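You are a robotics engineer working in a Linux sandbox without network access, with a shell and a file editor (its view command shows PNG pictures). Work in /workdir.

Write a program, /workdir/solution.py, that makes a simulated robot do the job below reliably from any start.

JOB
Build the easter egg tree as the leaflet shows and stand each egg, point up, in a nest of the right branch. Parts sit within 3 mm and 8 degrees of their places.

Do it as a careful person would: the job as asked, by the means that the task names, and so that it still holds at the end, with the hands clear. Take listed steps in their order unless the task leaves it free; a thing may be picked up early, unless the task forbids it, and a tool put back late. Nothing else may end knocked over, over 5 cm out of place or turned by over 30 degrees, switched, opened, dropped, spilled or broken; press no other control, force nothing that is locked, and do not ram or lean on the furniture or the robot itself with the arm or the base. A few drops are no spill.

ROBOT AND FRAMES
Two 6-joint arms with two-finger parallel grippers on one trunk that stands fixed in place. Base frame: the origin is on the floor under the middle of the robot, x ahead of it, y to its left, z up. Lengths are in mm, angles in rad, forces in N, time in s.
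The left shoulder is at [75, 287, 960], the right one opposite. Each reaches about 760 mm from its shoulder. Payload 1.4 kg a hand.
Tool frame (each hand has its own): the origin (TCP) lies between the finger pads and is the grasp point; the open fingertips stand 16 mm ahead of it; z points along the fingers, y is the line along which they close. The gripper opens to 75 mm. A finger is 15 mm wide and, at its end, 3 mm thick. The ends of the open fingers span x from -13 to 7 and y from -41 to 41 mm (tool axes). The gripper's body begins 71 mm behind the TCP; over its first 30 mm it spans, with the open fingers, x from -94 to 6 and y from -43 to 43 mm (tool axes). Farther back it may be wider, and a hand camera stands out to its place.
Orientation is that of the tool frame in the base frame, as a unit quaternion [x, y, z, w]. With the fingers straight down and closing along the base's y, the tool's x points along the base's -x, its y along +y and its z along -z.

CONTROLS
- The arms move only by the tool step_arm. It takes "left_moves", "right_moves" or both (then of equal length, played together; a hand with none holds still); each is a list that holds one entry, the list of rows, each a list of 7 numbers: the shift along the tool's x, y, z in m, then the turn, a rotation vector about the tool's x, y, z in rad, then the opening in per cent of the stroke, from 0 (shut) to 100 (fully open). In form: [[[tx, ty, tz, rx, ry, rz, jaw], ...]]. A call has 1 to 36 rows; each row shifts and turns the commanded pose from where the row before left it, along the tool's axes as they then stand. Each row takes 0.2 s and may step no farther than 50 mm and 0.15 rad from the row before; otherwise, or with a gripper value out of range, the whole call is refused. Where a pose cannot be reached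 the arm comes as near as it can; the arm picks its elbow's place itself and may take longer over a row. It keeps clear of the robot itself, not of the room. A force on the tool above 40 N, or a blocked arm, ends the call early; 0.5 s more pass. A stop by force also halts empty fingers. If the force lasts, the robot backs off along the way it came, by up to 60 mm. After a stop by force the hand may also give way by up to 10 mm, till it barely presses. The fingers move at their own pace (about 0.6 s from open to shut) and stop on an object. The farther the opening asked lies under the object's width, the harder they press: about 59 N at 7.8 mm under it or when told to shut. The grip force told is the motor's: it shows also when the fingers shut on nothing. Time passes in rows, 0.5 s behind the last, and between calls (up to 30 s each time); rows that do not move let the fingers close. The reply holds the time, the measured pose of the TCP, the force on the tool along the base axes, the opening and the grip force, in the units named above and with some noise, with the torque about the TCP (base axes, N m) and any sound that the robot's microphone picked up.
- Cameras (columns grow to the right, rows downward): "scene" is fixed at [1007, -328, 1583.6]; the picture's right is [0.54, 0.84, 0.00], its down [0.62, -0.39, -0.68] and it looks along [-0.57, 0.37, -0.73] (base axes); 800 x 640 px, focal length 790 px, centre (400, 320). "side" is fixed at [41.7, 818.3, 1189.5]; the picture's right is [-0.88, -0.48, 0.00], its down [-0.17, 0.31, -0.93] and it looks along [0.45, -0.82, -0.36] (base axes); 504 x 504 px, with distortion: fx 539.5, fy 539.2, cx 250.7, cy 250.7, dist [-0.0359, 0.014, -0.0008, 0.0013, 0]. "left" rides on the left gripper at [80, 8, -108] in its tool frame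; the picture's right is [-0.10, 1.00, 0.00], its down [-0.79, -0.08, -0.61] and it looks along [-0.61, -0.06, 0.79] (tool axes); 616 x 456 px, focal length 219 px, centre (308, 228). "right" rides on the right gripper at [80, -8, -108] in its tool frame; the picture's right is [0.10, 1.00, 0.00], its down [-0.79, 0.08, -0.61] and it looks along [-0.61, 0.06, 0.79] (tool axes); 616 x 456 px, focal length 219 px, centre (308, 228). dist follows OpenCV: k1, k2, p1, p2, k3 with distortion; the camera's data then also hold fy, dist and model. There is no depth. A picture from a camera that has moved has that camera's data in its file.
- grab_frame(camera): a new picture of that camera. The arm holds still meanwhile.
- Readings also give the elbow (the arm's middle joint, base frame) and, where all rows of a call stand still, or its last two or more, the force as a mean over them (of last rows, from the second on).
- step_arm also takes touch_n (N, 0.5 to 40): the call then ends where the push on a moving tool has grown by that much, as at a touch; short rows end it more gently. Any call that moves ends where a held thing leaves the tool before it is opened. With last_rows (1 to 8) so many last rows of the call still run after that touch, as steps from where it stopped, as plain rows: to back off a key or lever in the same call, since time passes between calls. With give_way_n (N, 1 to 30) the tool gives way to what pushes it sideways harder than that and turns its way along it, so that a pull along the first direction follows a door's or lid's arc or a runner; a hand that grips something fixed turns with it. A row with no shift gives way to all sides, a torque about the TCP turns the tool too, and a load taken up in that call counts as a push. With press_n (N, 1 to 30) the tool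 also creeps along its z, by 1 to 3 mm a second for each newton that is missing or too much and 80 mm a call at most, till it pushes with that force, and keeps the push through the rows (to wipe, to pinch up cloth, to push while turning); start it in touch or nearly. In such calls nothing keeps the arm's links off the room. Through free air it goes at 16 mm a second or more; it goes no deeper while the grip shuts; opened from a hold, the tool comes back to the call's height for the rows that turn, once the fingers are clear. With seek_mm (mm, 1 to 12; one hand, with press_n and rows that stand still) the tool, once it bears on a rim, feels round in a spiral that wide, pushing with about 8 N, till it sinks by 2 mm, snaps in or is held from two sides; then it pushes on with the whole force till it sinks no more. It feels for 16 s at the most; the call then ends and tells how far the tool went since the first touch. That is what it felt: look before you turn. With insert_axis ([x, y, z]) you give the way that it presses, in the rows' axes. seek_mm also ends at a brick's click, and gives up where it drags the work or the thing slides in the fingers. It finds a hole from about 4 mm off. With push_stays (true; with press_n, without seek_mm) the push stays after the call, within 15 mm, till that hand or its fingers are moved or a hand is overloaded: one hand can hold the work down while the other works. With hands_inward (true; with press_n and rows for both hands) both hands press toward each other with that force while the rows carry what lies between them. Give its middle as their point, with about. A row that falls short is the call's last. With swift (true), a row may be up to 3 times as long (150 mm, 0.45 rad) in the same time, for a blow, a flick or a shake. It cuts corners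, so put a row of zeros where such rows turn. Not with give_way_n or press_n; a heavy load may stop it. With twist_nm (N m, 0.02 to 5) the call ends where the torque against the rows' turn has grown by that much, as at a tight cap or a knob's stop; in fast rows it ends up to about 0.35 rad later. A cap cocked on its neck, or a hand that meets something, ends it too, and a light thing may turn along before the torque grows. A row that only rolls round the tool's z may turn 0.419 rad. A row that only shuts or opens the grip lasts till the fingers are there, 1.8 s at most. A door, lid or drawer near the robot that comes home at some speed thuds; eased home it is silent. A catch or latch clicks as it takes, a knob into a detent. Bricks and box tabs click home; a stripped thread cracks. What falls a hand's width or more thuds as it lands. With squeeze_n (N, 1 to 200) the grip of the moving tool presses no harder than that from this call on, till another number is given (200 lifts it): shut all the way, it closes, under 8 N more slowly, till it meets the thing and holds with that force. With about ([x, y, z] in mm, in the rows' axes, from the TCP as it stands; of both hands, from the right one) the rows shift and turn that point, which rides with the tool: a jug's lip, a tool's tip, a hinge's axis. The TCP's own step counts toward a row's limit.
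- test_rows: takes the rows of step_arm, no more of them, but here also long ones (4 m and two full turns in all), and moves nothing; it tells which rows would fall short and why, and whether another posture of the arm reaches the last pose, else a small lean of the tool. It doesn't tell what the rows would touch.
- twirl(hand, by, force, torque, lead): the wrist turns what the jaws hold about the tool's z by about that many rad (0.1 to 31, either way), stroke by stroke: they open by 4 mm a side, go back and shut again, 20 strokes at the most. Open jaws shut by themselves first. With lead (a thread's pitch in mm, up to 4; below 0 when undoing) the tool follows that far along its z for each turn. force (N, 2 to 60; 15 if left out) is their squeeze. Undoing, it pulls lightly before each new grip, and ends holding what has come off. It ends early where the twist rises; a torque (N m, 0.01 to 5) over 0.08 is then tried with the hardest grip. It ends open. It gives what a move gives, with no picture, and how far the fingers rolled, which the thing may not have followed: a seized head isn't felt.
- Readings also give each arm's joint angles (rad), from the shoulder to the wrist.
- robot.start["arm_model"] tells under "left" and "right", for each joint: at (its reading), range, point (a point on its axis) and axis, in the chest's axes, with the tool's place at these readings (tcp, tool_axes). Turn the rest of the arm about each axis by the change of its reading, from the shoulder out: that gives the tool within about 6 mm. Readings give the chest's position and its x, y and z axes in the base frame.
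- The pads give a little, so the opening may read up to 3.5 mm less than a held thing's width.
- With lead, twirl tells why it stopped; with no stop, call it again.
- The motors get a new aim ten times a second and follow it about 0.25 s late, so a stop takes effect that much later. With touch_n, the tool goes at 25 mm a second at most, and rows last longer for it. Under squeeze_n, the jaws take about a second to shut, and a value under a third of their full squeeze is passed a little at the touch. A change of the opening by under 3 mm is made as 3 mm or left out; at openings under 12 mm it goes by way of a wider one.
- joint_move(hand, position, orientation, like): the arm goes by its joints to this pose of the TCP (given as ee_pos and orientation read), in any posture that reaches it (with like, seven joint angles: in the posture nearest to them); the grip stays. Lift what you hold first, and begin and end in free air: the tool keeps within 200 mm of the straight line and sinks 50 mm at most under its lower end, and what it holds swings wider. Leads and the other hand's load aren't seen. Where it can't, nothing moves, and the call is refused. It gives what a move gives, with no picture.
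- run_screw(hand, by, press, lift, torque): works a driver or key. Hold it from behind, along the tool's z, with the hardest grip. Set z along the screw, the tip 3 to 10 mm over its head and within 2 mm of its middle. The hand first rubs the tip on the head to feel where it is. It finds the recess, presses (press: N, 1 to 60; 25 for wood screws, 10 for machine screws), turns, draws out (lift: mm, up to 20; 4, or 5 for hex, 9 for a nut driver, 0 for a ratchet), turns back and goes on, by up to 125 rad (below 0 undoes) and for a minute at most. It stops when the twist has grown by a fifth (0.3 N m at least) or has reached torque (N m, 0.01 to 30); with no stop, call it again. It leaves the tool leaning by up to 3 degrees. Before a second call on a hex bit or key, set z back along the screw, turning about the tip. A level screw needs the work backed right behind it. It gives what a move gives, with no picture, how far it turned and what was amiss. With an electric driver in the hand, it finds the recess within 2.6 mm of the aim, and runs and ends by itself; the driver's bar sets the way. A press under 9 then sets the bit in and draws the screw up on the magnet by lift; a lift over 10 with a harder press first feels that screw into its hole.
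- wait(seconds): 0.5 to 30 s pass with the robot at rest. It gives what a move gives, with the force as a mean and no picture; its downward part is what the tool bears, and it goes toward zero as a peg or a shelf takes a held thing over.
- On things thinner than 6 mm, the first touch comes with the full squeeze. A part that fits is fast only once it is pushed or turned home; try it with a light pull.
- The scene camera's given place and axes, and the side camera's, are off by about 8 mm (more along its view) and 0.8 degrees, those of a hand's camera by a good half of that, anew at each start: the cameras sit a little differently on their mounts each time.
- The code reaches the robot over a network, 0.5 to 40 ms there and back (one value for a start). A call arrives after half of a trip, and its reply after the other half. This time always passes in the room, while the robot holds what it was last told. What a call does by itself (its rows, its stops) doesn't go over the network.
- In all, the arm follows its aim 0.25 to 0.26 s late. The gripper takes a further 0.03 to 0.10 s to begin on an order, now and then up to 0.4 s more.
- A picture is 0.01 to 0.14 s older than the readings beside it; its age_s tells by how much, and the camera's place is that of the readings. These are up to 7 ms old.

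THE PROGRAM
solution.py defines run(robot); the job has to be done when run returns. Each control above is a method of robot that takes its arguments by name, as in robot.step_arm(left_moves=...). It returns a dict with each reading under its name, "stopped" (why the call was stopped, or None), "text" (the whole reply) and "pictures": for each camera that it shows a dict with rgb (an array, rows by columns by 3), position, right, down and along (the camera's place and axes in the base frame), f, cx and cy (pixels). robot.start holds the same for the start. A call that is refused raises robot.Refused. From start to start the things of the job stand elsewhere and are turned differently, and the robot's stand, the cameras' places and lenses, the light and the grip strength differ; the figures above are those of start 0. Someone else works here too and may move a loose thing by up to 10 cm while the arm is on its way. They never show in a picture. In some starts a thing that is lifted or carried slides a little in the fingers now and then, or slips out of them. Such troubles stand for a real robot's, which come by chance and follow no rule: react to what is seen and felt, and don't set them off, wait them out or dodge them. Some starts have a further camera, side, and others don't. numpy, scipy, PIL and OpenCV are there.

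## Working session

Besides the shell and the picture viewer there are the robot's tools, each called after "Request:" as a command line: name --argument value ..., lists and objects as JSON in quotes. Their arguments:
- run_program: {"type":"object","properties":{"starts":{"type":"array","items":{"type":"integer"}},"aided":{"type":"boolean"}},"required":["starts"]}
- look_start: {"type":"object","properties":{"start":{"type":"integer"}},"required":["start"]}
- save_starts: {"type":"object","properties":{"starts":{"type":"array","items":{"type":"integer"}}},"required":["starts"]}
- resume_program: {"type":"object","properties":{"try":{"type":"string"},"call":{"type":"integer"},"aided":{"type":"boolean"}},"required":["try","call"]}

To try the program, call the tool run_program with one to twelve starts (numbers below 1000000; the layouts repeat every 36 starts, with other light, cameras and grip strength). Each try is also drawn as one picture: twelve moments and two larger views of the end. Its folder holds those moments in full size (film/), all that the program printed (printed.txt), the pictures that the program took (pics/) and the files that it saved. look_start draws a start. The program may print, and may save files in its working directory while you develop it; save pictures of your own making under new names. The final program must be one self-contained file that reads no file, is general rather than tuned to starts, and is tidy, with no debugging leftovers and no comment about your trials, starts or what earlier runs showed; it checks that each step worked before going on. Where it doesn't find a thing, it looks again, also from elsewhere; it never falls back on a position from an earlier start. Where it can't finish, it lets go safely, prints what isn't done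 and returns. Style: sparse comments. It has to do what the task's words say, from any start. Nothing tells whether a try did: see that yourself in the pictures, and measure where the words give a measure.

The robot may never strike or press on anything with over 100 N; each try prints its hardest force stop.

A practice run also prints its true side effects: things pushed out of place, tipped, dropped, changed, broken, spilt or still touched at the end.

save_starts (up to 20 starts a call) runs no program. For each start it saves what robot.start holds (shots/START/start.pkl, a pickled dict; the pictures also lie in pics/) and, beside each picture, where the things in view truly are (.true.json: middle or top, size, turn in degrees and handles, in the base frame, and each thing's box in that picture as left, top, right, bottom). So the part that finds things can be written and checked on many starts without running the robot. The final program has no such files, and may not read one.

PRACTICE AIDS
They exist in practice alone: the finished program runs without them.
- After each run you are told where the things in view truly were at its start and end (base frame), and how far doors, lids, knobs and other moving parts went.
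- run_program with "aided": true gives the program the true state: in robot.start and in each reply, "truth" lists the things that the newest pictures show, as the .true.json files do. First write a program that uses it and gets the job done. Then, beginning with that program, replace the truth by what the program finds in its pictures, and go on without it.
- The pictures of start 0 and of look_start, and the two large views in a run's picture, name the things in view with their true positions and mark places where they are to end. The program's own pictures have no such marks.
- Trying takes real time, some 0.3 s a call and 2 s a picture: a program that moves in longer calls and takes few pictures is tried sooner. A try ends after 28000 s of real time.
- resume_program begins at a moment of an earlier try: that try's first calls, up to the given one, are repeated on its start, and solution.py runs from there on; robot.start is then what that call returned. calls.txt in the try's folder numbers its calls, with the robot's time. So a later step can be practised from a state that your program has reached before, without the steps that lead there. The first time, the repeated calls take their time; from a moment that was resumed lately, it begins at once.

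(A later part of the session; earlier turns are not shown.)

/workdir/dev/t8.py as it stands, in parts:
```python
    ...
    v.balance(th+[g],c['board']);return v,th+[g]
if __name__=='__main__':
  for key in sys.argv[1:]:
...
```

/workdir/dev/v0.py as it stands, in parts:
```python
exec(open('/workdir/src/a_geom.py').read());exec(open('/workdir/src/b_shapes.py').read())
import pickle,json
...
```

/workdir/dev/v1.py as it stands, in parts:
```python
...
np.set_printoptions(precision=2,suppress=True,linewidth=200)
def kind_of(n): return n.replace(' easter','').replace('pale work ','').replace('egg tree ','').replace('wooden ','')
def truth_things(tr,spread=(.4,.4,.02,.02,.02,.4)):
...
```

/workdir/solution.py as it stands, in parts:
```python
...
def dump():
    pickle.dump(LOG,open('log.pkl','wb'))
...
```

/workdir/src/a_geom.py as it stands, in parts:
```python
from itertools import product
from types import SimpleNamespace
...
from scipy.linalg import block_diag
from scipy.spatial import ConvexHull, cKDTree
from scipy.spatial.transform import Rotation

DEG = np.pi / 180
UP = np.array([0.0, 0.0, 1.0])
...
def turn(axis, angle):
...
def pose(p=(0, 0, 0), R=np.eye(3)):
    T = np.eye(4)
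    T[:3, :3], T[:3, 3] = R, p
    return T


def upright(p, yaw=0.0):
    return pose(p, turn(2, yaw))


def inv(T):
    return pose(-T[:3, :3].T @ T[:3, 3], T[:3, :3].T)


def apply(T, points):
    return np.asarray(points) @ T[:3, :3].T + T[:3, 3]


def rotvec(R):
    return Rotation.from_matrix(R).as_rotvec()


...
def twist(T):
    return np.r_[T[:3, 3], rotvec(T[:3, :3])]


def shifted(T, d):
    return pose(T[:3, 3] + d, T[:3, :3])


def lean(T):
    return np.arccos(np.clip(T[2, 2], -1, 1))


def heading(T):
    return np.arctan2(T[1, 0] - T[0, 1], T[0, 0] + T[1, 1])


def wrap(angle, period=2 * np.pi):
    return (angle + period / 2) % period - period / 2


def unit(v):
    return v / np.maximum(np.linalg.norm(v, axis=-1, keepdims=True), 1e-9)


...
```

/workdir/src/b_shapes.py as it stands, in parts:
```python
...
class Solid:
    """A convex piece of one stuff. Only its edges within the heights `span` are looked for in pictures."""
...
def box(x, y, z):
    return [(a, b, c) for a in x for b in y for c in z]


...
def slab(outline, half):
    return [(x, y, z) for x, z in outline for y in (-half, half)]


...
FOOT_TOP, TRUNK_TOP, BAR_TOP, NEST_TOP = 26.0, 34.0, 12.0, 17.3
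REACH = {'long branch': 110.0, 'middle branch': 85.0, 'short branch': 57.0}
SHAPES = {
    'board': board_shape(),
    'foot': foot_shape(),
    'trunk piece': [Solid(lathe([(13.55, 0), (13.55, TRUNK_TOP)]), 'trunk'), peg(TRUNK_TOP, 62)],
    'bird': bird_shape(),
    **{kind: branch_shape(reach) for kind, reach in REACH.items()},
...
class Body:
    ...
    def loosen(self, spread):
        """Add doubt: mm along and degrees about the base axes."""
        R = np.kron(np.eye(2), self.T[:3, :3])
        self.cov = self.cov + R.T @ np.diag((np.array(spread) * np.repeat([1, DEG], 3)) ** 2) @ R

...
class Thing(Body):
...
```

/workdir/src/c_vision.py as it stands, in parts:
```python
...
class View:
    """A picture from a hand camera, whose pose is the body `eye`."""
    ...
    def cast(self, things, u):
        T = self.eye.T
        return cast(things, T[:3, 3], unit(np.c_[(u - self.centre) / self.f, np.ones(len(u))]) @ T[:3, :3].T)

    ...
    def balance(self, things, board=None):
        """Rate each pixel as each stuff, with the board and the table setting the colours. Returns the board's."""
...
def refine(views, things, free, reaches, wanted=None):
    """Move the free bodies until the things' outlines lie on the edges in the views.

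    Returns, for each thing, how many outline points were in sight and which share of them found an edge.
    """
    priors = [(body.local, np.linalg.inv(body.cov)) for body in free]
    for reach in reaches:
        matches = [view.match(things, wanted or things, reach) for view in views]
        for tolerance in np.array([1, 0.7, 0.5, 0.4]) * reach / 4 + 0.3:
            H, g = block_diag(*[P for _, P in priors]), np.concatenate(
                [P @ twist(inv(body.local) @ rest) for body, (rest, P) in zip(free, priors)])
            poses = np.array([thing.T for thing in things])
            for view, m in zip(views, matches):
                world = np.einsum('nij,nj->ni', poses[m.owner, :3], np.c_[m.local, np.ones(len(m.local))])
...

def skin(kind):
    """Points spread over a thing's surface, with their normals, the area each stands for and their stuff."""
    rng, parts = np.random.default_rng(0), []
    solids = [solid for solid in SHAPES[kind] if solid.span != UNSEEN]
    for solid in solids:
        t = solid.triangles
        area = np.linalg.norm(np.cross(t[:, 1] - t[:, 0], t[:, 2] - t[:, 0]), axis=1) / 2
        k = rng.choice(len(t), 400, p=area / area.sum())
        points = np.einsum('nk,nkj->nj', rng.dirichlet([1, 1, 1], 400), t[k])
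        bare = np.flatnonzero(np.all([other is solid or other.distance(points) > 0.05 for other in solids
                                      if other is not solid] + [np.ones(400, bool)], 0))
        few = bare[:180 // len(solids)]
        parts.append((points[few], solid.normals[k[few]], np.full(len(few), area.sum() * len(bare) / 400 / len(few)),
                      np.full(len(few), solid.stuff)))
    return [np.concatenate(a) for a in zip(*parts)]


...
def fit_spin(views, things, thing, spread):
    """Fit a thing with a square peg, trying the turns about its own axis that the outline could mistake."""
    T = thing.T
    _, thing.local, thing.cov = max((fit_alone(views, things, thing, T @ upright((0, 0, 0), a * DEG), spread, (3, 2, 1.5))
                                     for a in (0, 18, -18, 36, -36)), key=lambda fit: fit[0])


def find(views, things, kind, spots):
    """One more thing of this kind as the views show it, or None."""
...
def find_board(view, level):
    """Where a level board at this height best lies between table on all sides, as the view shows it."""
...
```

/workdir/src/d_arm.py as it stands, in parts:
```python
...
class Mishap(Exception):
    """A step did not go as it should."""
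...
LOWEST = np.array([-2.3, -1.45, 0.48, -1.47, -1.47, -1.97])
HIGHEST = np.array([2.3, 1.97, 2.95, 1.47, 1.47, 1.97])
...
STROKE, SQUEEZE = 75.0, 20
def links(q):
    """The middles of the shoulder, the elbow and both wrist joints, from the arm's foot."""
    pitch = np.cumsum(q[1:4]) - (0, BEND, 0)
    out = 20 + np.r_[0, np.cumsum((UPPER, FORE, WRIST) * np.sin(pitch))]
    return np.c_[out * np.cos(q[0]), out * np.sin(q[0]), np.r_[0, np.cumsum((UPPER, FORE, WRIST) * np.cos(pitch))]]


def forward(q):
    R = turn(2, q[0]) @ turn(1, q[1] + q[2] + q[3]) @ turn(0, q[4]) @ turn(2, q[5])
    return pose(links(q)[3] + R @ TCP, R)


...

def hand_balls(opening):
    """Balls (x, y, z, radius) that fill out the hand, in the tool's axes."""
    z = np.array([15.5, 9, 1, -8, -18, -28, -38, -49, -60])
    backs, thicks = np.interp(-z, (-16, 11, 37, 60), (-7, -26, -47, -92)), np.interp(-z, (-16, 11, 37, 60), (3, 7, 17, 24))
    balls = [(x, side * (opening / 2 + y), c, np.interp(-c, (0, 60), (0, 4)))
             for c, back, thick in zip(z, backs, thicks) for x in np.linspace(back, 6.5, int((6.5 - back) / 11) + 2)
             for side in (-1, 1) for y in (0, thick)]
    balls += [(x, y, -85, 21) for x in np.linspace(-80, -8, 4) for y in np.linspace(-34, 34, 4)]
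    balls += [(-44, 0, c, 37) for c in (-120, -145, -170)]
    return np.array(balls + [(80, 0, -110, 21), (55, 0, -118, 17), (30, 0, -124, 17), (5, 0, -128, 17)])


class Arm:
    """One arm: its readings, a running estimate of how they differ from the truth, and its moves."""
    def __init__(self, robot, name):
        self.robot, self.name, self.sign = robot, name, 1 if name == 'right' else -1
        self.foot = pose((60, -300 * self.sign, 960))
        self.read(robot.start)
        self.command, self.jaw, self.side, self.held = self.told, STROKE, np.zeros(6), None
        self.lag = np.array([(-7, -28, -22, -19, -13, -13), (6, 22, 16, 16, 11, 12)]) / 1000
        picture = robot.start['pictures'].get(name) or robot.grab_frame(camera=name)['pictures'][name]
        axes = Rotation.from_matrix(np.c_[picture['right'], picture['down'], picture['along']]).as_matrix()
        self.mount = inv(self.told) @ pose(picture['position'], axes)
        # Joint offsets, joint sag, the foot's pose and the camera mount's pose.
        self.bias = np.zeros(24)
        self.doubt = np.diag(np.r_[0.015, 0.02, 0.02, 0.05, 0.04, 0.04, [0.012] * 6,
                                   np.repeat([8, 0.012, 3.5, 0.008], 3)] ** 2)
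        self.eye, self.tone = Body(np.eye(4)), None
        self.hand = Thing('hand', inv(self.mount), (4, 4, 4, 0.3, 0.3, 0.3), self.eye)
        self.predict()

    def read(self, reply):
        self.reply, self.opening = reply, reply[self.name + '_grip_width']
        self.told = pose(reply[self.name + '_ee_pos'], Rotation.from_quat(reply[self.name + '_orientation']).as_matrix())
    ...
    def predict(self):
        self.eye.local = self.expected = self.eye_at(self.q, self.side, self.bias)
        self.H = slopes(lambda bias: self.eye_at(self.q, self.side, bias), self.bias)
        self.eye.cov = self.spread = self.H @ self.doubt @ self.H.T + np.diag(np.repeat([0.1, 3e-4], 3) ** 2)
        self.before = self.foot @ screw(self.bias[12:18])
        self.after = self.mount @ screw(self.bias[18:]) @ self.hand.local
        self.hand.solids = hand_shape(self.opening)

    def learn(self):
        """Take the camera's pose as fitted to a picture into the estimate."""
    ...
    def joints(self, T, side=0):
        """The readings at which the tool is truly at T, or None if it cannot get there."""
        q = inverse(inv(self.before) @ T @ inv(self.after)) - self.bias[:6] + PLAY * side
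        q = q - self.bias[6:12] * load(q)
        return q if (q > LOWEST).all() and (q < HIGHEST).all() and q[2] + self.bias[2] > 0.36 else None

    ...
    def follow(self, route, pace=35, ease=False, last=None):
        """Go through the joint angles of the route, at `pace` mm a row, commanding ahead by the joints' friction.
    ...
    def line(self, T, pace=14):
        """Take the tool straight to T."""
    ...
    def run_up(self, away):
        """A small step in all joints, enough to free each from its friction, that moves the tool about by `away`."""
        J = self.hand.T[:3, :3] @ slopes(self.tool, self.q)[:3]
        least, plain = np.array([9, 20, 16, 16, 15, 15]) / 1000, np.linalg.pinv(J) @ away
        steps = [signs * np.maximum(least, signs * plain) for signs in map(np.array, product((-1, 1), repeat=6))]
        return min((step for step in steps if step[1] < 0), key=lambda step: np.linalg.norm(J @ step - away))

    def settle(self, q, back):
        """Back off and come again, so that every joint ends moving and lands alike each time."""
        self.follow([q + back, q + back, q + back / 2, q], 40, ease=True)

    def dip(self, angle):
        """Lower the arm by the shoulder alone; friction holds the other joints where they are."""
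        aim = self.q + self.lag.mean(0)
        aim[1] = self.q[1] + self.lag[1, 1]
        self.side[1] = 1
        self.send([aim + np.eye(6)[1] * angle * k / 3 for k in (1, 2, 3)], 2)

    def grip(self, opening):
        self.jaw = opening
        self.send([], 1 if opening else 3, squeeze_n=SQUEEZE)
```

View /workdir/start0/pics/000_scene.png

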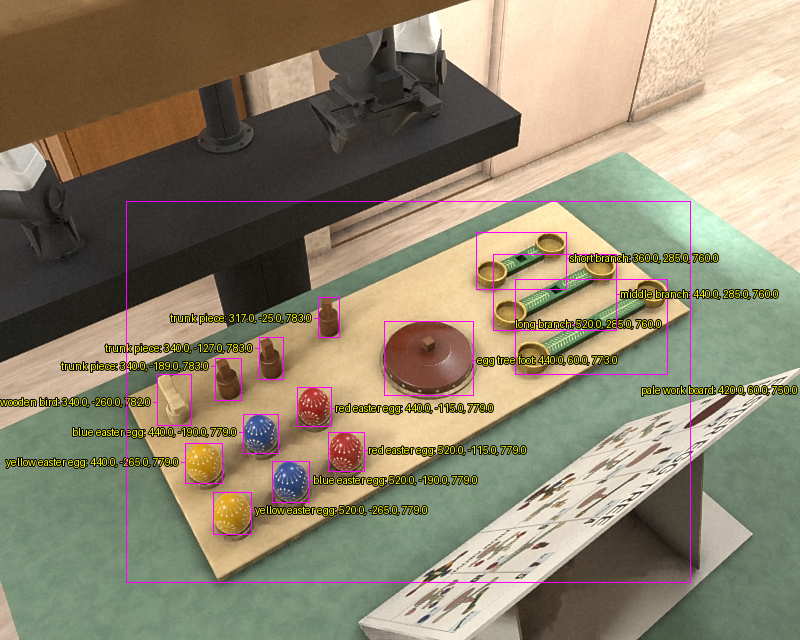

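```bash
cd /workdir && cat > src/e_plan.py <<'EOF'


# ---------------------------------------------------------------- planning

FINGER = np.array([(6.5, 16), (-7, 16), (-26, -11)])
PLATFORM = Solid(box((-400, 120), (-715, 715), (-150, -78)), 'grip')


def downward(swing, tilt):
    """The fingers pointing down, then tilted about their closing line (below 0: the camera goes low) and swung round."""
    return turn(2, swing) @ np.diag([-1.0, 1, -1]) @ turn(1, tilt)


def apart(a, b):
    return cdist(a[:, :3], b[:, :3]) - a[:, 3:] - b[:, 3]


class Room:
    """What is in the way: the solids of some things, and some balls."""

    def __init__(self, things, balls=np.zeros((0, 4))):
        placed = [(thing.T, solid) for thing in things for solid in thing.solids]
        self.bounds = np.array([[*apply(T, solid.centre), solid.radius] for T, solid in placed])
        self.planes, self.balls = [solid.planes @ inv(T) for T, solid in placed], balls

    def gap(self, balls, least=25.0):
        near = apart(self.bounds, balls) < least
        for i in np.flatnonzero(near.any(1)):
            some, planes = balls[near[i]], self.planes[i]
            least = min(least, ((some[:, :3] @ planes[:, :3].T + planes[:, 3]).max(1) - some[:, 3]).min())
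        return apart(self.balls, balls).min(initial=least)


def surroundings(board, arm):
    """The table, the room that the leaflet's stand takes up behind the board, and the robot's own platform."""
    table, platform = Thing('table', board.T, np.ones(6)), Thing('platform', arm.before, np.ones(6))
    table.solids = [Solid(box((-260, 600), (-900, 900), (-60, -12)), 'table'),
                    Solid(slab([(195, -12), (330, 255), (600, 255), (600, -12)], 450), 'table')]
    platform.solids = [PLATFORM]
    return [table, platform]


def part_balls(kind, T):
    return np.c_[apply(T, skin(kind)[0][::2]), np.ones(len(skin(kind)[0][::2]))]


def grasps(kind, T):
    """Ways to hold a part that rests at T: the tool's pose in its axes, the hold's width and the roll for picking."""
    lying, rolls = lean(T) > 0.8, (0,)
    swings, tilts = np.arange(0, 360, 15) * DEG, (-50, -40, -30, -20, -10, 0, 12, 25)
    if kind in REACH:
        height, clear, width, swings, rolls = 7, 2.5, 24.6, (0, np.pi), (0, -6, 6, -11, 11)
    elif kind == 'bird':
        height, clear, width, swings = (50.5, 0, 57, (np.pi / 2, -np.pi / 2)) if lying else (14, 3.5, 27, (0, np.pi))
    else:
        height, clear, width = (21, 6, 27) if kind == 'trunk piece' else (24.5, 14, 42)
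        if lying:
            swings = np.arctan2(T[2, 1], T[2, 0]) + np.array([0, np.pi])
    if lying:
        tilts = [sign * tilt for sign in (-1, 1) for tilt in (35, 42, 48, 55, 62, 75, 90, 105, 120)]
    points = apply(T, np.concatenate([solid.points for solid in SHAPES[kind]]))
    above = apply(T, (0, 0, height))[2] - points[:, 2].min()
    for swing, tilt, roll in product(swings, tilts, rolls):
        R, depth = downward(swing, tilt * DEG), 0
        if (T[:3, :3] @ R)[2, 2] > -0.45:
            continue
        for M, spare in ((T[:3, :3] @ R, above - 2.5 - abs(roll) * DEG * 20), (R, height - clear)):
            if M[2, 2] < -0.45:
                depth = max(depth, ((-FINGER @ M[2, ::2]).max() - spare) / -M[2, 2])
        yield SimpleNamespace(T=pose(UP * height - R[:, 2] * min(depth, 15), R), point=UP * height, width=width, roll=roll * DEG)


def rolled(T, grasp):
    """The tool's pose for picking a part that rests at T."""
    return T @ pose(grasp.point) @ pose(R=turn(0, grasp.roll)) @ pose(-grasp.point) @ grasp.T


def strain(q):
    """A cost for postures near the ends of the joints' ranges."""
    return np.inf if q is None else (np.maximum(0.25 - np.minimum(q - LOWEST, HIGHEST - q), 0) ** 2).sum() * 60


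class Rater:
    """Rates the tool's poses at a place and straight above it, by the arm's posture and the room round the hand."""

    def __init__(self, things, supports, fixed):
        self.rooms = {arm: Room([thing for thing in things if thing not in supports] + more[1:]) for arm, more in fixed.items()}
        self.floors = {arm: Room(supports + more[:1]) for arm, more in fixed.items()}
        self.known = {}

    def __call__(self, arm, T, opening, lift):
        key = arm, opening, lift, (np.rint(T[:3] * [50, 50, 50, 2] + 0.01) + 0.0).tobytes()
        if key not in self.known:
            self.known[key] = self.rate(arm, T, hand_balls(opening), lift)
        return self.known[key]

    def rate(self, arm, T, hand, lift):
        costs = []
        for up in (0, lift / 2, lift):
            q = arm.joints(shifted(T, UP * up))
            if q is None:
                return np.inf
            balls = arm.balls(q, hand)
            gap = min(self.rooms[arm].gap(balls, 14), self.floors[arm].gap(balls[balls[:, 3] > 5], 14))
            if gap < 2.5 or self.floors[arm].gap(balls, 0) < 0:
                return np.inf
            costs.append(strain(q) + ((14 - gap) / 5) ** 2 + q[4] ** 2)
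        return max(costs) + (T[2, 0] + 0.2) ** 2 * 2


def route(arm, goal, room, hand):
    """Joint angles that take the arm to the goal, well clear of the room but for both ends, or None."""
    ends = [(arm.tool(q), room.gap(arm.balls(q, hand))) for q in (arm.q, goal)]

    def free(q):
        p = arm.tool(q)[:3, 3]
        margin = min([20] + [gap - 1.5 + 0.15 * np.linalg.norm(p - T[:3, 3]) for T, gap in ends])
        return p[2] < 1060 and room.gap(arm.balls(q, hand), margin) >= margin

    def passable(a, b):
        count = int(np.linalg.norm(arm.balls(a, hand) - arm.balls(b, hand), axis=1).max() / 10) + 2
        return all(free(q) for q in np.linspace(a, b, count + 1)[np.argsort(np.arange(count + 1) * 0.618 % 1)])

    steps = [UP * up for up in (30, 70, 130, 200)] + [turn(2, a * DEG) @ (out, 0, up) for a in range(0, 360, 45)
                                                      for out, up in ((50, 25), (130, 70))]
    nodes = [arm.joints(shifted(T, step)) for T, _ in ends for step in steps + [-60 * T[:3, 2]]] + [arm.home]
    nodes = np.array([arm.q, goal] + [q for q in nodes if q is not None and free(q)])
    marks = np.c_[[arm.tool(q)[:3, 3] for q in nodes], nodes * 100]
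    length, passed = cdist(marks, marks) + 25, set()
    for _ in range(400):
        before = dijkstra(length, indices=1, return_predecessors=True)[1]
        if before[0] < 0:
            break
        path = [0]
        while path[-1] != 1:
            path.append(before[path[-1]])
        for edge in zip(path, path[1:]):
            if edge not in passed and not passable(*nodes[list(edge)]):
                length[edge] = length[edge[::-1]] = 0
                break
            passed.add(edge)
        else:
            return list(nodes[path[1:]])
    return None


def vantages(arm, target, across=None):
    """Postures with the target in the camera's view, the nearest first; with `across`, best showing moves that way."""
    found = []
    for bearing, out, up, aside, tilt in product(range(0, 360, 30), (70, 120, 180, 260), (40, 90, 150), (0, -35, 35, -70, 70), (0, -20, -40)):
        T = pose(target + turn(2, bearing * DEG) @ (-out, 0, up), downward((bearing + aside) * DEG, tilt * DEG))
        camera = T @ arm.mount
        x, y, z = apply(inv(camera), target)
        if abs(x) < 0.95 * z and -0.7 * z < y < 0.45 * z and T[2, 3] < 1030:
            q, ray = arm.joints(T), target - camera[:3, 3]
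            worth = 1 if across is None else np.linalg.norm(np.cross(unit(ray), across))
            if strain(q) < 1:
                found.append((worth * 200 / max(np.linalg.norm(ray), 190) - 0.06 * np.linalg.norm(q - arm.q), q))
    return [q for _, q in sorted(found, key=lambda pair: -pair[0])]
EOF
cat > src/f_job.py <<'EOF'


# ---------------------------------------------------------------- the job

BOARD_LEVEL, NEST_FLOOR = 752.0, 4.0
STACK = ['trunk piece', 'long branch', 'trunk piece', 'middle branch', 'trunk piece', 'short branch', 'bird']
EGGS = {'red egg': 'long branch', 'blue egg': 'middle branch', 'yellow egg': 'short branch'}
PARTS = ['foot', *REACH, *EGGS, *EGGS, 'trunk piece', 'trunk piece', 'trunk piece', 'bird']
SYMMETRY = {'trunk piece': 4, 'bird': 1, **dict.fromkeys(REACH, 2), **dict.fromkeys(EGGS, 24)}
SHOULDER, TIP = {'foot': FOOT_TOP, 'trunk piece': TRUNK_TOP}, {'foot': 41.8, 'trunk piece': 62.0}


class Site:
    """Where a part is to sit: a pose on a base, which the part enters from `depth` above, in any of `ways` turns."""

    def __init__(self, base, local, depth, ways, supports):
        self.base, self.local, self.depth, self.ways, self.supports = base, local, depth, ways, supports
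        self.on_peg, self.lift = base.kind in TIP, depth + 22

    def poses(self):
        return [self.base.T @ self.local @ upright((0, 0, 0), k * 2 * np.pi / self.ways) for k in range(self.ways)]


class Job:
    def __init__(self, robot):
        self.robot, self.arms = robot, [Arm(robot, 'left'), Arm(robot, 'right')]
        self.board = Thing('board', upright((450, 0, BOARD_LEVEL)), np.ones(6))
        self.parts, self.tree, self.rings, self.views = [], [], [], []

    @property
    def things(self):
        return [self.board] + self.parts + [arm.hand for arm in self.arms]

    def other(self, arm):
        return self.arms[arm is self.arms[0]]

    def loose(self, kind=None):
        return [part for part in self.parts if part not in self.tree and not part.parent and kind in (None, part.kind)]

    # Looking

    def snap(self, arms):
        self.views = [View(self.robot.grab_frame(camera=arm.name)['pictures'][arm.name], arm.eye) for arm in arms]
        return self.views

    def look(self, arms):
        """Fit the cameras, the hands and the parts to new pictures. Returns how well each thing is borne out."""
        views, eyes = self.snap(arms), [arm.eye for arm in arms]
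        for arm, view in zip(arms, views):
            arm.tone = view.balance(self.things, arm.tone)
            still = [self.board] + [part for part in self.parts if not any(part is a.held for a in self.arms)]
            for reaches in ((12, 6), (30, 20, 12, 6)):
                arm.predict()
                refine([view], self.things, [arm.eye], reaches, still)
                if np.mean((view.last.weight > 0.05) & (abs(view.last.miss) < 1.5)) > 0.45:
                    break
            else:
                arm.predict()
            arm.eye.cov, arm.eye.rest = arm.spread, arm.expected
        for part in self.parts:
            part.loosen((0.15, 0.15, 0.03, 0.03, 0.03, 0.3))
        wanted = [self.board] + self.parts + [arm.hand for arm in arms]
        seen = refine(views, self.things, eyes + wanted[1:], (7, 4, 2.5, 1.5), wanted)
        for arm in arms:
            arm.learn()
        return seen

    def spots(self, near=None):
        cells = np.mgrid[-220:191:4, -540:541:4].reshape(2, -1).T
        spots = apply(self.board.T, np.c_[cells, np.where((abs(cells) < (150, 370)).all(1), 0, -12)])
        return spots if near is None else spots[np.linalg.norm(spots[:, :2] - near[:2], axis=1) < 150]

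    def missing(self):
        kinds = list(PARTS)
        for part in self.parts:
            kinds.remove(part.kind)
        return kinds

    def search(self, arms):
        """Seek the missing parts in the newest pictures."""
        for kind in self.missing():
            part = find(self.views, self.things, kind, self.spots())
            if part:
                self.parts.append(part)
                refine(self.views, self.things, [arm.eye for arm in arms] + self.parts, (5, 3, 1.5))

    def survey(self):
        for arm in self.arms:
            arm.follow([arm.home])
        told = np.array([arm.eye.T[:3, 3] for arm in self.arms])
        for arm, view in zip(self.arms, self.snap(self.arms)):
            T, arm.tone = find_board(view, BOARD_LEVEL)
            if arm is self.arms[0]:
                self.board.local = T
            arm.eye.local = self.board.T @ inv(T) @ arm.eye.T
            arm.eye.loosen((15, 15, 0, 0, 0, 2))
            view.balance(self.things, arm.tone)
            count, share = refine([view], self.things, [arm.eye], (30, 20, 12, 6, 3, 2), [self.board])[self.board]
            arm.tone = view.balance(self.things, arm.tone)
            refine([view], self.things, [arm.hand], (16, 10, 5, 2), [arm.hand])
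        self.search(self.arms)
        # Lay the scene where both cameras are nearest to their readings.
        seen = np.array([arm.eye.T[:3, 3] for arm in self.arms])
        yaw = np.angle(complex(*(told[0] - told[1])[:2]) / complex(*(seen[0] - seen[1])[:2]))
        shift = upright(told.mean(0) * (1, 1, 0), yaw) @ pose(-seen.mean(0) * (1, 1, 0))
        for body in [self.board] + self.parts + [arm.eye for arm in self.arms]:
            body.local = shift @ body.local
        for arm in self.arms:
            arm.learn()

    def seek(self, kind):
        """Look from one place after another until a loose part of this kind is known."""
        for x, y in [(-70, -270), (-70, -100), (0, -400), (0, 225), (0, 0), (80, -250), (-150, -130), (0, 400)] * 2:
            if kind not in self.missing():
                return
            target = apply(self.board.T, (x, y, 20))
            arm = self.arms[int(target[1] < 0)]
            if self.watch(arm, target):
                self.look([arm])
                self.search([arm])

    # Moving

    def load(self, arm):
        hand = hand_balls(max(arm.opening, arm.jaw))
        return np.r_[hand, part_balls(arm.held.kind, inv(arm.hand.T) @ arm.held.T)] if arm.held else hand

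    def room(self, arm, more=np.zeros((0, 4))):
        other = self.other(arm)
        balls = np.r_[other.balls(other.q, self.load(other)), more] + (0, 0, 0, 12)
        return Room([self.board] + [part for part in self.parts if part is not arm.held] + surroundings(self.board, arm), balls)

    def travel(self, arm, goal):
        """Go to a posture by a free way, with the other arm sent home if it bars it."""
        if goal is None:
            raise Mishap(f'the {arm.name} arm cannot reach')
        other, hand = self.other(arm), self.load(arm)
        barred = apart(self.room(arm).balls, arm.balls(goal, hand)).min() < 10
        way = None if barred else route(arm, goal, self.room(arm), hand)
        if way is None and abs(other.q - other.home).max() > 0.1:
            aside = route(other, other.home, self.room(other), self.load(other))
            if aside:
                other.follow(aside)
                way = route(arm, goal, self.room(arm), hand)
        if way is None:
            raise Mishap(f'no free way for the {arm.name} arm')
        arm.follow([q for q in way for _ in range(2)][:-1])

    def watch(self, arm, target, across=None, keep_off=np.zeros((0, 4)), screens=()):
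        """Bring the arm's camera to a place with a clear view of the target."""
        room, hand = self.room(arm, keep_off), self.load(arm)
        points = target + np.array(box((-12, 12), (-12, 12), (-10, 14)))
        blockers = [part for part in self.parts if part not in self.tree and not part.parent] + list(screens)
        for q in vantages(arm, target, across):
            if room.gap(arm.balls(q, hand)) < 22:
                continue
            fingers = Thing('hand', arm.tool(q), np.ones(6))
            fingers.solids = arm.hand.solids
            eye = (fingers.T @ arm.mount)[:3, 3]
            hidden = cast(blockers + [fingers], eye, unit(points - eye))[0] < np.linalg.norm(points - eye, axis=1) - 35
            way = hidden.sum() < 2 and route(arm, q, self.room(arm), hand)
            if way:
                arm.follow(way)
                return True
        return False

    # Choosing holds

    def rater(self, part, supports):
        things = [thing for thing in [self.board] + self.parts if thing is not part]
        return Rater(things, supports, {arm: surroundings(self.board, arm) for arm in self.arms})

    def best_move(self, kind, start, site, picking, placing):
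        """The easiest hold that takes a part from the pose `start` to the site."""
        best = SimpleNamespace(cost=np.inf)
        for arm, grasp in product(self.arms, list(grasps(kind, start))):
            cost = picking(arm, rolled(start, grasp), min(grasp.width + 20, STROKE), 40) + (grasp.roll / 0.15) ** 2
            for way, goal in enumerate(site.poses() if cost < best.cost else ()):
                total = cost + placing(arm, goal @ grasp.T, grasp.width + 10, site.lift)
                if total < best.cost:
                    best = SimpleNamespace(cost=total, arm=arm, grasp=grasp, site=site, way=way)
        return best

    def stands(self, part, lying):
        """Free places on the board to put a part down and take a new hold."""
        if part.kind in EGGS and not lying:
            places = [(p, 0.0) for p in self.rings]
        else:
            yaws = np.arange(0, 360, 45 if lying else 90 if part.kind == 'bird' else 360) * DEG
            yaws = (0, np.pi / 2) if part.kind in REACH else yaws
            places = [((x, y, 0), yaw) for x in (-100, -30, 40, 105) for y in range(-330, 331, 55) for yaw in yaws]
        rest = np.eye(4)
        if lying:
            rest = upright((0, 0, 0), -np.arctan2(part.T[1, 2], part.T[0, 2])) @ pose(R=part.T[:3, :3])
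            points = apply(rest, skin(part.kind)[0])
            rest = shifted(rest, -np.r_[points.mean(0)[:2], points[:, 2].min()])
        room = Room([thing for thing in self.parts if thing is not part])
        for p, yaw in places:
            local = upright(p, yaw) @ rest
            balls = part_balls(part.kind, self.board.T @ local)
            on_board = (abs(apply(inv(self.board.T), balls[:, :3]))[:, :2] < (140, 360)).all()
            ringed = part.kind not in EGGS and self.rings and cdist(apply(self.board.T, self.rings), balls[:, :3]).min() < 35
            if on_board and not ringed and room.gap(balls) > 14:
                ways = 1 if lying or part.kind == 'bird' else 2 if part.kind in REACH else 24
                yield Site(self.board, local, 8 * (part.kind in EGGS), ways, [self.board])

    def plan(self, part, site):
        """The next move of a part toward its site: straight there, or else by way of the board."""
        on_board, at_site = self.rater(part, [self.board]), self.rater(part, site.supports)
        best = self.best_move(part.kind, part.T, site, on_board, at_site)
        if best.cost < 6:
            return best
        for lying in [False] + [True] * (lean(part.T) > 0.8):
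            middle = (part.T[:3, 3] + site.base.T[:3, 3]) / 2
            stands = sorted(self.stands(part, lying), key=lambda stand: np.linalg.norm(stand.poses()[0][:3, 3] - middle))
            if lying:
                upright_stands = sorted(self.stands(part, False), key=lambda stand: np.linalg.norm(stand.poses()[0][:3, 3] - middle))[:12:3]
            for stand in stands[:40 if lying else 14]:
                first = self.best_move(part.kind, part.T, stand, on_board, on_board)
                first.cost += 4 + 4 * lying
                if first.cost < best.cost:
                    there = stand.poses()[first.way]
                    if lying:
                        first.cost += min(self.best_move(part.kind, there, goal, on_board, on_board).cost for goal in upright_stands)
                    else:
                        first.cost += self.best_move(part.kind, there, site, on_board, at_site).cost
                    best = min(best, first, key=lambda move: move.cost)
            if best.cost < 18:
                break
        return best

    # Handling

    def pick(self, part, move):
        arm, grasp, start = move.arm, move.grasp, part.T
        arm.jaw = min(grasp.width + 20, STROKE)
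        self.travel(arm, arm.joints(shifted(rolled(start, grasp), UP * 40)))
        part.loosen((3, 3, 0, 0, 0, 5))
        count, share = self.look([arm])[part]
        if share < 0.45:
            self.parts.remove(part)
            self.search([arm])
            raise Mishap(f'the {part.kind} is not where it was')
        if part.kind == 'trunk piece':
            fit_spin(self.views, self.things, part, (1, 1, 0.1, 0.3, 0.3, 10) if lean(start) < 0.8 else (1, 1, 0.3, 10, 10, 10))
        if part.kind not in REACH and part.kind != 'bird':
            spin = heading(inv(part.T) @ start)
            grasp.T = upright((0, 0, 0), spin) @ grasp.T
        arm.line(rolled(part.T, grasp))
        for _ in range(3):
            self.look([arm])
            off = (inv(arm.hand.T) @ rolled(part.T, grasp))[:3, 3]
            if (abs(off) < (2.5, 1.3, 1.5)).all():
                break
            arm.hit(rolled(part.T, grasp), UP * 8)
        arm.grip(0)
        if not grasp.width - 5 < arm.opening < grasp.width + 4:
            arm.grip(min(grasp.width + 20, STROKE))
            raise Mishap(f'no hold on the {part.kind}')
        tool = arm.hand.T
        squared = tool @ inv(rolled(np.eye(4), grasp)) @ grasp.T @ inv(tool) @ part.T
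        squared = shifted(part.T if not grasp.roll else squared, -tool[:3, 1] * apply(inv(tool) @ part.T, grasp.point)[1])
        if part.kind in EGGS and lean(start) < 0.8:
            self.rings.append(apply(inv(self.board.T), start[:3, 3]) * (1, 1, 0))
        part.put(squared, (1, 1, 2 if grasp.roll else 0.4, 2, 2, 3))
        self.look([arm])
        part.put(part.T, (0.3, 0.3, 0.3, 1, 1, 1), arm.eye)
        arm.held = part
        arm.line(shifted(arm.hand.T, UP * 40))

    def goal(self, part, site, way):
        """The part's pose in the site."""
        return site.poses()[way]

    def tool_for(self, arm, T):
        return T @ inv(arm.held.T) @ arm.hand.T

    def entry_miss(self, arm, site, way):
        """How far beside the peg's tip the shoulder alone would bring the held part's socket, and how high it is."""
        tip, mouth = apply(site.poses()[way], UP * site.depth), arm.held.T[:3, 3]
        arc = np.cross(arm.before[:3, :3] @ turn(2, arm.q[0])[:, 1], mouth - apply(arm.foot, links(arm.q)[0]))
        height = mouth[2] - tip[2]
        return (mouth - arc * height / arc[2] - tip)[:2], height, arc

    def enter(self, arm, site, way, arms):
        """Line the held part's socket up with the peg and lower it over the tip."""
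        for _ in range(4):
            for _ in range(6):
                arc = self.entry_miss(arm, site, way)[2]
                arm.hit(self.tool_for(arm, shifted(site.poses()[way], UP * site.depth + arc * 3.5 / arc[2])), UP * 9)
                miss, height, arc = self.entry_miss(arm, site, way)
                if abs(miss).max() < 0.45 and height > 0.5:
                    break
            self.look(arms)
            miss, height, arc = self.entry_miss(arm, site, way)
            if abs(miss).max() < 0.6:
                break
        arm.dip((height + 4) / -arc[2])
        if self.entry_miss(arm, site, way)[1] > -2:
            arm.dip(4 / -arc[2])
        if self.entry_miss(arm, site, way)[1] > -2:
            raise Mishap(f'the {arm.held.kind} does not go on to the peg')

    def put(self, arm, site, way=None):
        part, other, arms = arm.held, self.other(arm), [arm]
        hand, rate = self.load(arm), self.rater(part, site.supports)
        costs = [rate(arm, self.tool_for(arm, T), round(arm.opening + 10), site.lift) for T in site.poses()]
        way = int(np.argmin(costs))
        if not np.isfinite(costs[way]):
            raise Mishap(f'the {part.kind} is held awkwardly')
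        tool = self.tool_for(arm, site.poses()[way])
        if site.base is not self.board:
            target, screen = apply(site.poses()[way], UP * site.depth), Thing('hand', shifted(tool, UP * site.depth), np.ones(6))
            screen.solids = arm.hand.solids
            sweep = np.concatenate([arm.balls(arm.joints(shifted(tool, UP * up)), hand) for up in (0, site.lift)])
            if self.watch(other, target, unit((target - (tool @ arm.mount)[:3, 3]) * (1, 1, 0)), sweep + (0, 0, 0, 10), [screen]):
                arms.append(other)
        self.travel(arm, arm.joints(shifted(tool, UP * site.lift)))
        part.loosen((1.5, 1.5, 2.5, 2.5, 2.5, 2.5))
        count, share = self.look(arms)[part]
        arm.line(self.tool_for(arm, shifted(site.poses()[way], UP * (site.depth + 11))))
        part.loosen((0.3, 0.3, 0.3, 0.5, 0.5, 0.5))
        self.look(arms)
        if site.on_peg:
            self.enter(arm, site, way, arms)
        else:
            for _ in range(3):
                aim = shifted(site.poses()[way], UP * 5)
                arm.hit(self.tool_for(arm, aim), UP * 9)
                if np.linalg.norm((part.T - aim)[:2, 3]) < 1:
                    break
        for _ in range(3):
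            arm.line(self.tool_for(arm, shifted(site.poses()[way], UP * 0.5)), 8)
            part.loosen((0.7, 0.7, 1.5, 1.5, 1.5, 1.5))
            self.look(arms)
            if (part.T - site.poses()[way])[2, 3] < 2:
                break
        arm.grip(arm.opening + 12)
        arm.held, goal = None, site.poses()[way]
        part.put(pose(np.r_[part.T[:2, 3], goal[2, 3]], goal[:3, :3]), (1, 1, 1.5, 2, 2, 3), None if site.base is self.board else site.base)
        arm.line(shifted(arm.hand.T, UP * site.lift))
        count, share = self.look(arms)[part]
        off = inv(goal) @ part.T
        print(part.kind, 'placed', np.round(off[:3, 3], 1), np.round(rotvec(off[:3, :3]) / DEG, 1), count, round(share, 2))
        if site.base is not self.board:
            self.tree.append(part)

    def fill(self, kind, site):
        count = len(self.tree)
        for _ in range(6):
            try:
                holder = next((arm for arm in self.arms if arm.held), None)
                if holder:
                    self.put(holder, site)
                else:
                    self.seek(kind)
                    moves = [(self.plan(part, site), part) for part in self.loose(kind)]
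                    move, part = min(moves, key=lambda pair: pair[0].cost)
                    if not np.isfinite(move.cost):
                        raise Mishap(f'no hold takes the {kind} to its place')
                    self.pick(part, move)
                    self.put(move.arm, move.site)
            except Mishap as trouble:
                print(trouble)
                for arm in self.arms:
                    if arm.held:
                        arm.line(shifted(arm.hand.T, UP * 25))
            if len(self.tree) > count:
                return
        raise Mishap(f'the {kind} is not in its place')

    def next_site(self, kind):
        owner = [part for part in self.tree if part.kind in TIP][-1]
        seat = SHOULDER[owner.kind] + BAR_TOP * (self.tree[-1] is not owner)
        square = heading(inv(owner.T) @ self.axes)
        yaw = square - wrap(square, np.pi / 2) + np.clip(wrap(square, np.pi / 2), -3 * DEG, 3 * DEG)
        yaw += np.pi / 2 * (kind in ('long branch', 'short branch'))
        return Site(owner, upright(UP * seat, yaw), TIP[owner.kind] - seat, SYMMETRY[kind], [owner, self.tree[-1]])

    def build(self):
        self.survey()
        for kind in dict.fromkeys(PARTS):
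            self.seek(kind)
        foot = self.loose('foot')[0]
        self.tree, self.axes = [foot], self.board.T
        foot.local = upright(foot.T[:3, 3], heading(self.board.T))
        for kind in STACK:
            self.fill(kind, self.next_site(kind))
        for kind, name in EGGS.items():
            branch = next(part for part in self.tree if part.kind == name)
            for side in (-1, 1):
                self.fill(kind, Site(branch, pose((side * REACH[name], 0, NEST_FLOOR)), NEST_TOP - NEST_FLOOR, 24, [branch]))
        for arm in self.arms:
            self.travel(arm, arm.home)


def run(robot):
    try:
        Job(robot).build()
    except Mishap as trouble:
        print('Not done:', trouble)
EOF
python3 - <<'EOF'
import re
p='/workdir/src/a_geom.py';s=open(p).read()
s=s.replace("from itertools import product","from functools import cache\nfrom itertools import product").replace("from scipy.spatial import ConvexHull, cKDTree\n","from scipy.sparse.csgraph import dijkstra\nfrom scipy.spatial import ConvexHull\nfrom scipy.spatial.distance import cdist\n")
open(p,'w').write(s)
p='/workdir/src/c_vision.py';s=open(p).read()
s=s.replace("def skin(kind):","@cache\ndef skin(kind):")
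s=s.replace("priors = [(body.local, np.linalg.inv(body.cov)) for body in free]","priors = [(vars(body).pop('rest', body.local), np.linalg.inv(body.cov)) for body in free]")
open(p,'w').write(s)
p='/workdir/src/d_arm.py';s=open(p).read()
s=s.replace("def hand_balls(opening):","@cache\ndef hand_balls(opening):")
s=s.replace("""        self.predict()

    def read(""","""        self.predict()
        self.home = self.joints(pose((340, -250 * self.sign, 970), downward(0, 5 * DEG)))

    def read(""")
s=s.replace('''    def settle(self, q, back):
        """Back off and come again, so that every joint ends moving and lands alike each time."""
''','''    def hit(self, T, away):
        """Back off and come to T, so that every joint ends moving and lands alike each time."""
        back = self.run_up(away)
        q = self.joints(T, -np.sign(back))
        if q is None:
            raise Mishap(f'the {self.name} arm cannot reach')
''')
open(p,'w').write(s)
EOF
cat > dev/hooks.py <<'EOF'


# ---------------- dev hooks
import pickle as _pk, time as _tm, traceback as _tb
_LOG = open('log.txt', 'w'); _SN = []; _J = [None]; _N = [0, 0]
np.set_printoptions(precision=1, suppress=True, linewidth=220)
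def dbg(*a):
    print('[%d %.0fs]' % (_N[0], _T[0]), *a, file=_LOG, flush=True)
_T = [0.0]; _TRUTH = [None]
class _Rob:
    def __init__(s, r): s.r = r; s.start = r.start; s.Refused = r.Refused
    def __getattr__(s, n):
        f = getattr(s.r, n)
        def g(**k):
            _N[0] += 1
            out = f(**k)
            _T[0] = out.get('time', _T[0])
            if n == 'grab_frame': _N[1] += 1; _TRUTH[0] = out.get('truth')
            if out.get('stopped') or 'sound' in out.get('text', '').lower(): dbg('REPLY', n, out.get('stopped'), [l for l in out['text'].split('\n') if 'sound' in l.lower()])
            return out
        return g
def _state(job):
    bodies = [job.board] + job.parts + [a.hand for a in job.arms] + [a.eye for a in job.arms]
    return dict(bodies=[(getattr(b, 'kind', 'eye'), b.local.copy(), b.cov.copy(), bodies.index(b.parent) if b.parent in bodies else None) for b in bodies],
                tree=[bodies.index(p) for p in job.tree], rings=list(job.rings), call=_N[0], pic=_N[1],
                arms=[{k: (v.copy() if hasattr(v, 'copy') else v) for k, v in vars(a).items() if k not in ('robot', 'eye', 'hand', 'held')} | dict(held=bodies.index(a.held) if a.held in bodies else None, reply={k: v for k, v in a.reply.items() if k not in ('pictures', 'arm_model', 'truth')}) for a in job.arms])
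def _wrap(cls, name, after=None, before=None):
    f = getattr(cls, name)
    def g(s, *a, **k):
        t = _tm.process_time(); b = before(s, *a, **k) if before else None
        out = f(s, *a, **k)
        if after: after(s, out, b, _tm.process_time() - t, *a, **k)
        return out
    setattr(cls, name, g)
def _pp(T): return '%s lean %.1f hd %.1f' % (T[:3, 3], lean(T) / DEG, heading(T) / DEG)
def _short(k): return ''.join(w[0] for w in k.split()) if ' ' in k else k[:2]
def _look_b(s, arms):
    _SN.append(dict(before=_state(s), arms=[a.name for a in arms])); return [a.eye.T for a in arms], [a.held.local if a.held else None for a in arms]
def _look_a(s, seen, b, t, arms):
    _SN[-1]['after'] = _state(s)
    d = [twist(inv(e) @ a.eye.T) for e, a in zip(b[0], arms)]
    hd = ['held %s %s' % (twist(inv(h) @ a.held.local)[:3], twist(inv(h) @ a.held.local)[3:] / DEG) for h, a in zip(b[1], arms) if h is not None and a.held]
    dbg('look#%d' % (len(_SN) - 1), *['%s %.1fmm %.1fdeg' % (a.name[0], np.linalg.norm(x[:3]), np.linalg.norm(x[3:]) / DEG) for a, x in zip(arms, d)], *hd,
        ' '.join('%s:%d/%.0f' % (_short(k.kind), v[0], v[1] * 100) for k, v in seen.items() if v[0] > 15 and (v[1] < 0.6 or k.parent in [a.eye for a in arms] and k.kind != 'hand')), '%.1fs' % t)
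_wrap(Job, 'look', _look_a, _look_b)
def _search_a(s, out, b, t, *a):
    dbg('search %.1fs' % t, 'missing', s.missing(), '; '.join('%s %s q%.2f' % (_short(p.kind), _pp(inv(s.board.T) @ p.T), getattr(p, 'quality', 0)) for p in s.parts if p not in b))
_wrap(Job, 'search', _search_a, lambda s, *a: list(s.parts))
_wrap(Job, 'survey', lambda s, *a: (dbg('board', _pp(s.board.T), 'hands', [twist(a.mount @ a.hand.local)[:3] for a in s.arms]), _SN.append(dict(after=_state(s), arms=['left', 'right']))))
def _plan_a(s, m, b, t, part, site):
    dbg('plan %.1fs' % t, part.kind, _pp(part.T), 'cost %.1f' % m.cost, *([m.arm.name, 'to', m.site.base.kind, m.site.poses()[m.way][:3, 3], 'tilt %.0f roll %.0f' % (np.arcsin(m.grasp.T[2, 0]) / DEG, m.grasp.roll / DEG)] if np.isfinite(m.cost) else []))
_wrap(Job, 'plan', _plan_a)
_wrap(Job, 'entry_miss', lambda s, o, b, t, *a: dbg('  miss', np.round(o[0], 2).tolist(), 'h %.1f' % o[1]) if _tb.extract_stack()[-3].line.startswith(('miss,', 'if self.entry', 'height')) else None)
def _force(a): return np.array(a.reply[a.name + '_contact_force'])
_wrap(Arm, 'line', lambda s, o, b, t, T, *a, **k: dbg('  line', s.name[0], 'err', (s.hand.T - T)[:3, 3], 'F', _force(s)))
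_wrap(Arm, 'hit', lambda s, o, b, t, T, *a, **k: dbg('  hit', s.name[0], 'err', (s.hand.T - T)[:3, 3]))
_wrap(Arm, 'dip', lambda s, o, b, t, *a: dbg('  dip', s.name[0], 'moved', (s.hand.T - b)[:3, 3], 'F', _force(s)), lambda s, *a: s.hand.T)
_wrap(Arm, 'grip', lambda s, o, b, t, *a: dbg('  grip', s.name[0], a, s.opening, s.reply[s.name + '_gripper_force']))
_wrap(Job, 'watch', lambda s, o, b, t, arm, target, *a, **k: dbg('watch %.1fs' % t, arm.name, o, 'eye-target', arm.eye.T[:3, 3] - target))
_wrap(Job, 'travel', lambda s, o, b, t, arm, q, *a, **k: dbg('travel %.1fs' % t, arm.name, 'err', (arm.tool(arm.q) - arm.tool(q))[:3, 3]))
_wrap(Job, '__init__', lambda s, *a: _J.__setitem__(0, s))
_print = print
def print(*a, **k):
    if 'file' not in k: dbg('>>', *a)
    _print(*a, **k)
_run = run
def run(robot):
    try:
        _run(_Rob(robot))
    except Exception:
        dbg(_tb.format_exc()); _print('CRASH', _tb.format_exc()[-300:])
    finally:
        if _J[0]: _SN.append(dict(after=_state(_J[0]), arms=[]))
        _pk.dump(_SN, open('snaps.pkl', 'wb'))
EOF
cat > build.sh <<'EOF'
#!/bin/bash
cd /workdir
cat src/a_geom.py src/b_shapes.py src/c_vision.py src/d_arm.py src/e_plan.py src/f_job.py > dev/clean.py
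if [ "$1" = final ]; then cp dev/clean.py solution.py; else cat dev/clean.py dev/hooks.py $1 > solution.py; fi
python3 -m py_compile solution.py && wc -l dev/clean.py
EOF
chmod +x build.sh; ./build.sh; ls runs/004_start2 runs/004_start2/pics | head -30; python3 -c "import pyflakes" 
```

```text
1298 dev/clean.py
runs/004_start2:
calls.txt
film
film.png
log.pkl
pics
printed.txt
solution.py

runs/004_start2/pics:
000_left.json
000_left.png
000_right.json
000_right.png
000_scene.json
000_scene.png
000_side.json
000_side.png
002_left.json
002_left.png
004_right.json
004_right.png
005_scene.json
005_scene.png
007_right.json
007_right.png
010_right.json
010_right.png
012_right.json
012_right.pngTraceback (most recent call last):
  File "<string>", line 1, in <module>
    import pyflakes
ModuleNotFoundError: No module named 'pyflakes'
```

```bash
cd /workdir && cat > dev/dry.py <<'EOF'
# kinematic dry run with perfect sight
import sys,os,pickle,json,glob,time
os.makedirs('/tmp/dry%d'%os.getpid(),exist_ok=True);os.chdir('/tmp/dry%d'%os.getpid())
exec(compile(open('/workdir/dev/clean.py').read(),'/workdir/dev/clean.py','exec'))
np.set_printoptions(precision=1,suppress=True,linewidth=200)
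def kind_of(n): return n.replace(' easter','').replace('pale work ','').replace('egg tree ','').replace('wooden ','')
def true_pose(o):
    k=kind_of(o['name']);c=np.array(o['centre'])
    if o['tilt']<5: return upright([c[0],c[1],752],0 if k=='board' else (o['yaw']+90*(k=='bird'))*DEG)
    R=turn(2,o['yaw']*DEG)@(turn(1,np.pi/2)@turn(2,.3) if k!='bird' else turn(0,99*DEG))
    if k=='trunk piece' and c[1]>-200 and c[0]<400 and R[0,2]>0: R=turn(2,np.pi)@R
    P=np.concatenate([s.points for s in SHAPES[k]])@R.T
    return pose(c-(P.min(0)+P.max(0))/2,R)
class Mock:
    class Refused(Exception): pass
    def __init__(s,st):
        s.start=pickle.load(open(f'/workdir/shots/{st}/start.pkl','rb'));tr={}
        for f in glob.glob(f'/workdir/shots/{st}/pics/*.true.json'):
            for o in json.load(open(f))['things']: tr[tuple(o['centre'])]=o
        s.tr=list(tr.values());s.t=0;s.calls=0;s.pics=0
class Dry(Job):
    def survey(s):
        for o in s.robot.tr:
            k=kind_of(o['name'])
            if k=='board': s.board.local=true_pose(o)
            elif k in SHAPES: s.parts.append(Thing(k,true_pose(o),np.ones(6)))
        for a in s.arms: a.follow([a.home])
    def look(s,arms):
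        s.robot.pics+=len(arms);return {t:(99,1) for t in s.things}
    def plan(s,part,site):
        m=Job.plan(s,part,site);m.part=part;return m
    def pick(s,part,m):
        W[0]=m.grasp.width
        if VERB or m.cost>12: LOG.append('%s %s c%.0f%s t%.0f r%.0f'%(part.kind.split()[0],m.arm.name[0],m.cost,'*'*(m.site.base is s.board),np.arcsin(m.grasp.T[2,0])/DEG,m.grasp.roll/DEG))
        N[0]+=1
        Job.pick(s,part,m)
    def watch(s,arm,t,*a,**k):
        o=Job.watch(s,arm,t,*a,**k);d=np.linalg.norm(arm.eye.T[:3,3]-t)
        if not o or d>300: LOG.append('watch %s %.0f'%(o,d))
        return o
def fit_spin(*a): pass
W=[0];N=[0];VERB=os.environ.get('V')
def send(s,aims,rest,**o):
    n=0
    for aim in aims:
        w=twist(inv(forward(s.q))@forward(aim));n+=int(max(np.linalg.norm(w[:3])/48,np.linalg.norm(w[3:])/.145))+1
        s.q=np.clip(s.q,aim-s.lag[1],aim-s.lag[0])
    s.robot.t+=.2*(n+rest)+.5;s.robot.calls+=1
    s.opening=s.jaw if s.jaw else W[0];s.predict()
Arm.send=send
def print(*a):
    if 'placed' not in a: LOG.append('!'+' '.join(map(str,a)))
if __name__=='__main__':
  for st in map(int,sys.argv[1:]):
    LOG=[];N[0]=0;t0=time.time();rb=Mock(st);j=Dry(rb)
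    try: j.build()
    except Mishap as e: LOG.append('FAIL '+str(e))
    sys.stdout.write('%d: picks %d sim %.0fs pics %d cpu %.0fs | %s\n'%(st,N[0],rb.t,rb.pics,time.time()-t0,' | '.join(LOG)));sys.stdout.flush()
EOF
export OMP_NUM_THREADS=1; V=1 timeout 550 python3 dev/dry.py 0 4
```

```text
0: picks 7 sim 29s pics 14 cpu 4s | trunk l c0 t-10 r0 | watch True 362 | long l c0 t-10 r0 | !no free way for the left arm | long l c0 t-10 r0 | !no free way for the left arm | long l c0 t-10 r0 | !no free way for the left arm | long l c0 t-10 r0 | !no free way for the left arm | long l c0 t-10 r0 | !no free way for the left arm | long l c0 t-10 r0 | !no free way for the left arm | FAIL the long branch is not in its placeTraceback (most recent call last):
  File "/workdir/dev/dry.py", line 56, in <module>
    try: j.build()
         ~~~~~~~^^
  File "/workdir/dev/clean.py", line 1285, in build
    self.fill(kind, self.next_site(kind))
    ~~~~~~~~~^^^^^^^^^^^^^^^^^^^^^^^^^^^^
  File "/workdir/dev/clean.py", line 1254, in fill
    moves = [(self.plan(part, site), part) for part in self.loose(kind)]
              ~~~~~~~~~^^^^^^^^^^^^
  File "/workdir/dev/dry.py", line 31, in plan
    m=Job.plan(s,part,site);m.part=part;return m
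  File "/workdir/dev/clean.py", line 1110, in plan
    for lying in [False] + [True] * (lean(part.T) > 0.8):
                           ~~~~~~~^~~~~~~~~~~~~~~~~~~~~~
TypeError: can't multiply sequence by non-int of type 'numpy.bool'
```

```bash
cd /workdir && sed -i 's/for lying in \[False\] + \[True\] \* (lean(part.T) > 0.8):/for lying in (False, True)[:1 + int(lean(part.T) > 0.8)]:/' src/f_job.py && ./build.sh && cat > dev/d1.py <<'EOF'
exec(open('/workdir/dev/dry.py').read().replace("if __name__=='__main__':","if 0:"))
LOG=[];rb=Mock(0);j=Dry(rb)
_r=route
def route(arm,goal,room,hand):
    o=_r(arm,goal,room,hand)
    if o is None:
        for q in (arm.q,goal): sys.stdout.write(f'{arm.name} {q} {arm.tool(q)[:3,3]} gap {room.gap(arm.balls(q,hand)):.1f} {[ (np.round(b),round(room.gap(b[None]))) for b in arm.balls(q,hand) if room.gap(b[None])<15][:4]}\n')
        raise SystemExit
    return o
j.build()
EOF
python3 dev/d1.py
```

```text
1298 dev/clean.py
left [-0.6  0.8  1.3  0.9 -0.  -0. ] [440.4  60.9 839.8] gap 10.7 [(array([438.,  37., 826.,   0.]), 14), (array([436.,  34., 826.,   0.]), 14), (array([460.,  75., 826.,   0.]), 13), (array([462.,  78., 826.,   0.]), 14)]
left [-0.1  0.9  1.3  1.   0.2  1.5] [520.  287.2 811.4] gap 25.0 []
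```

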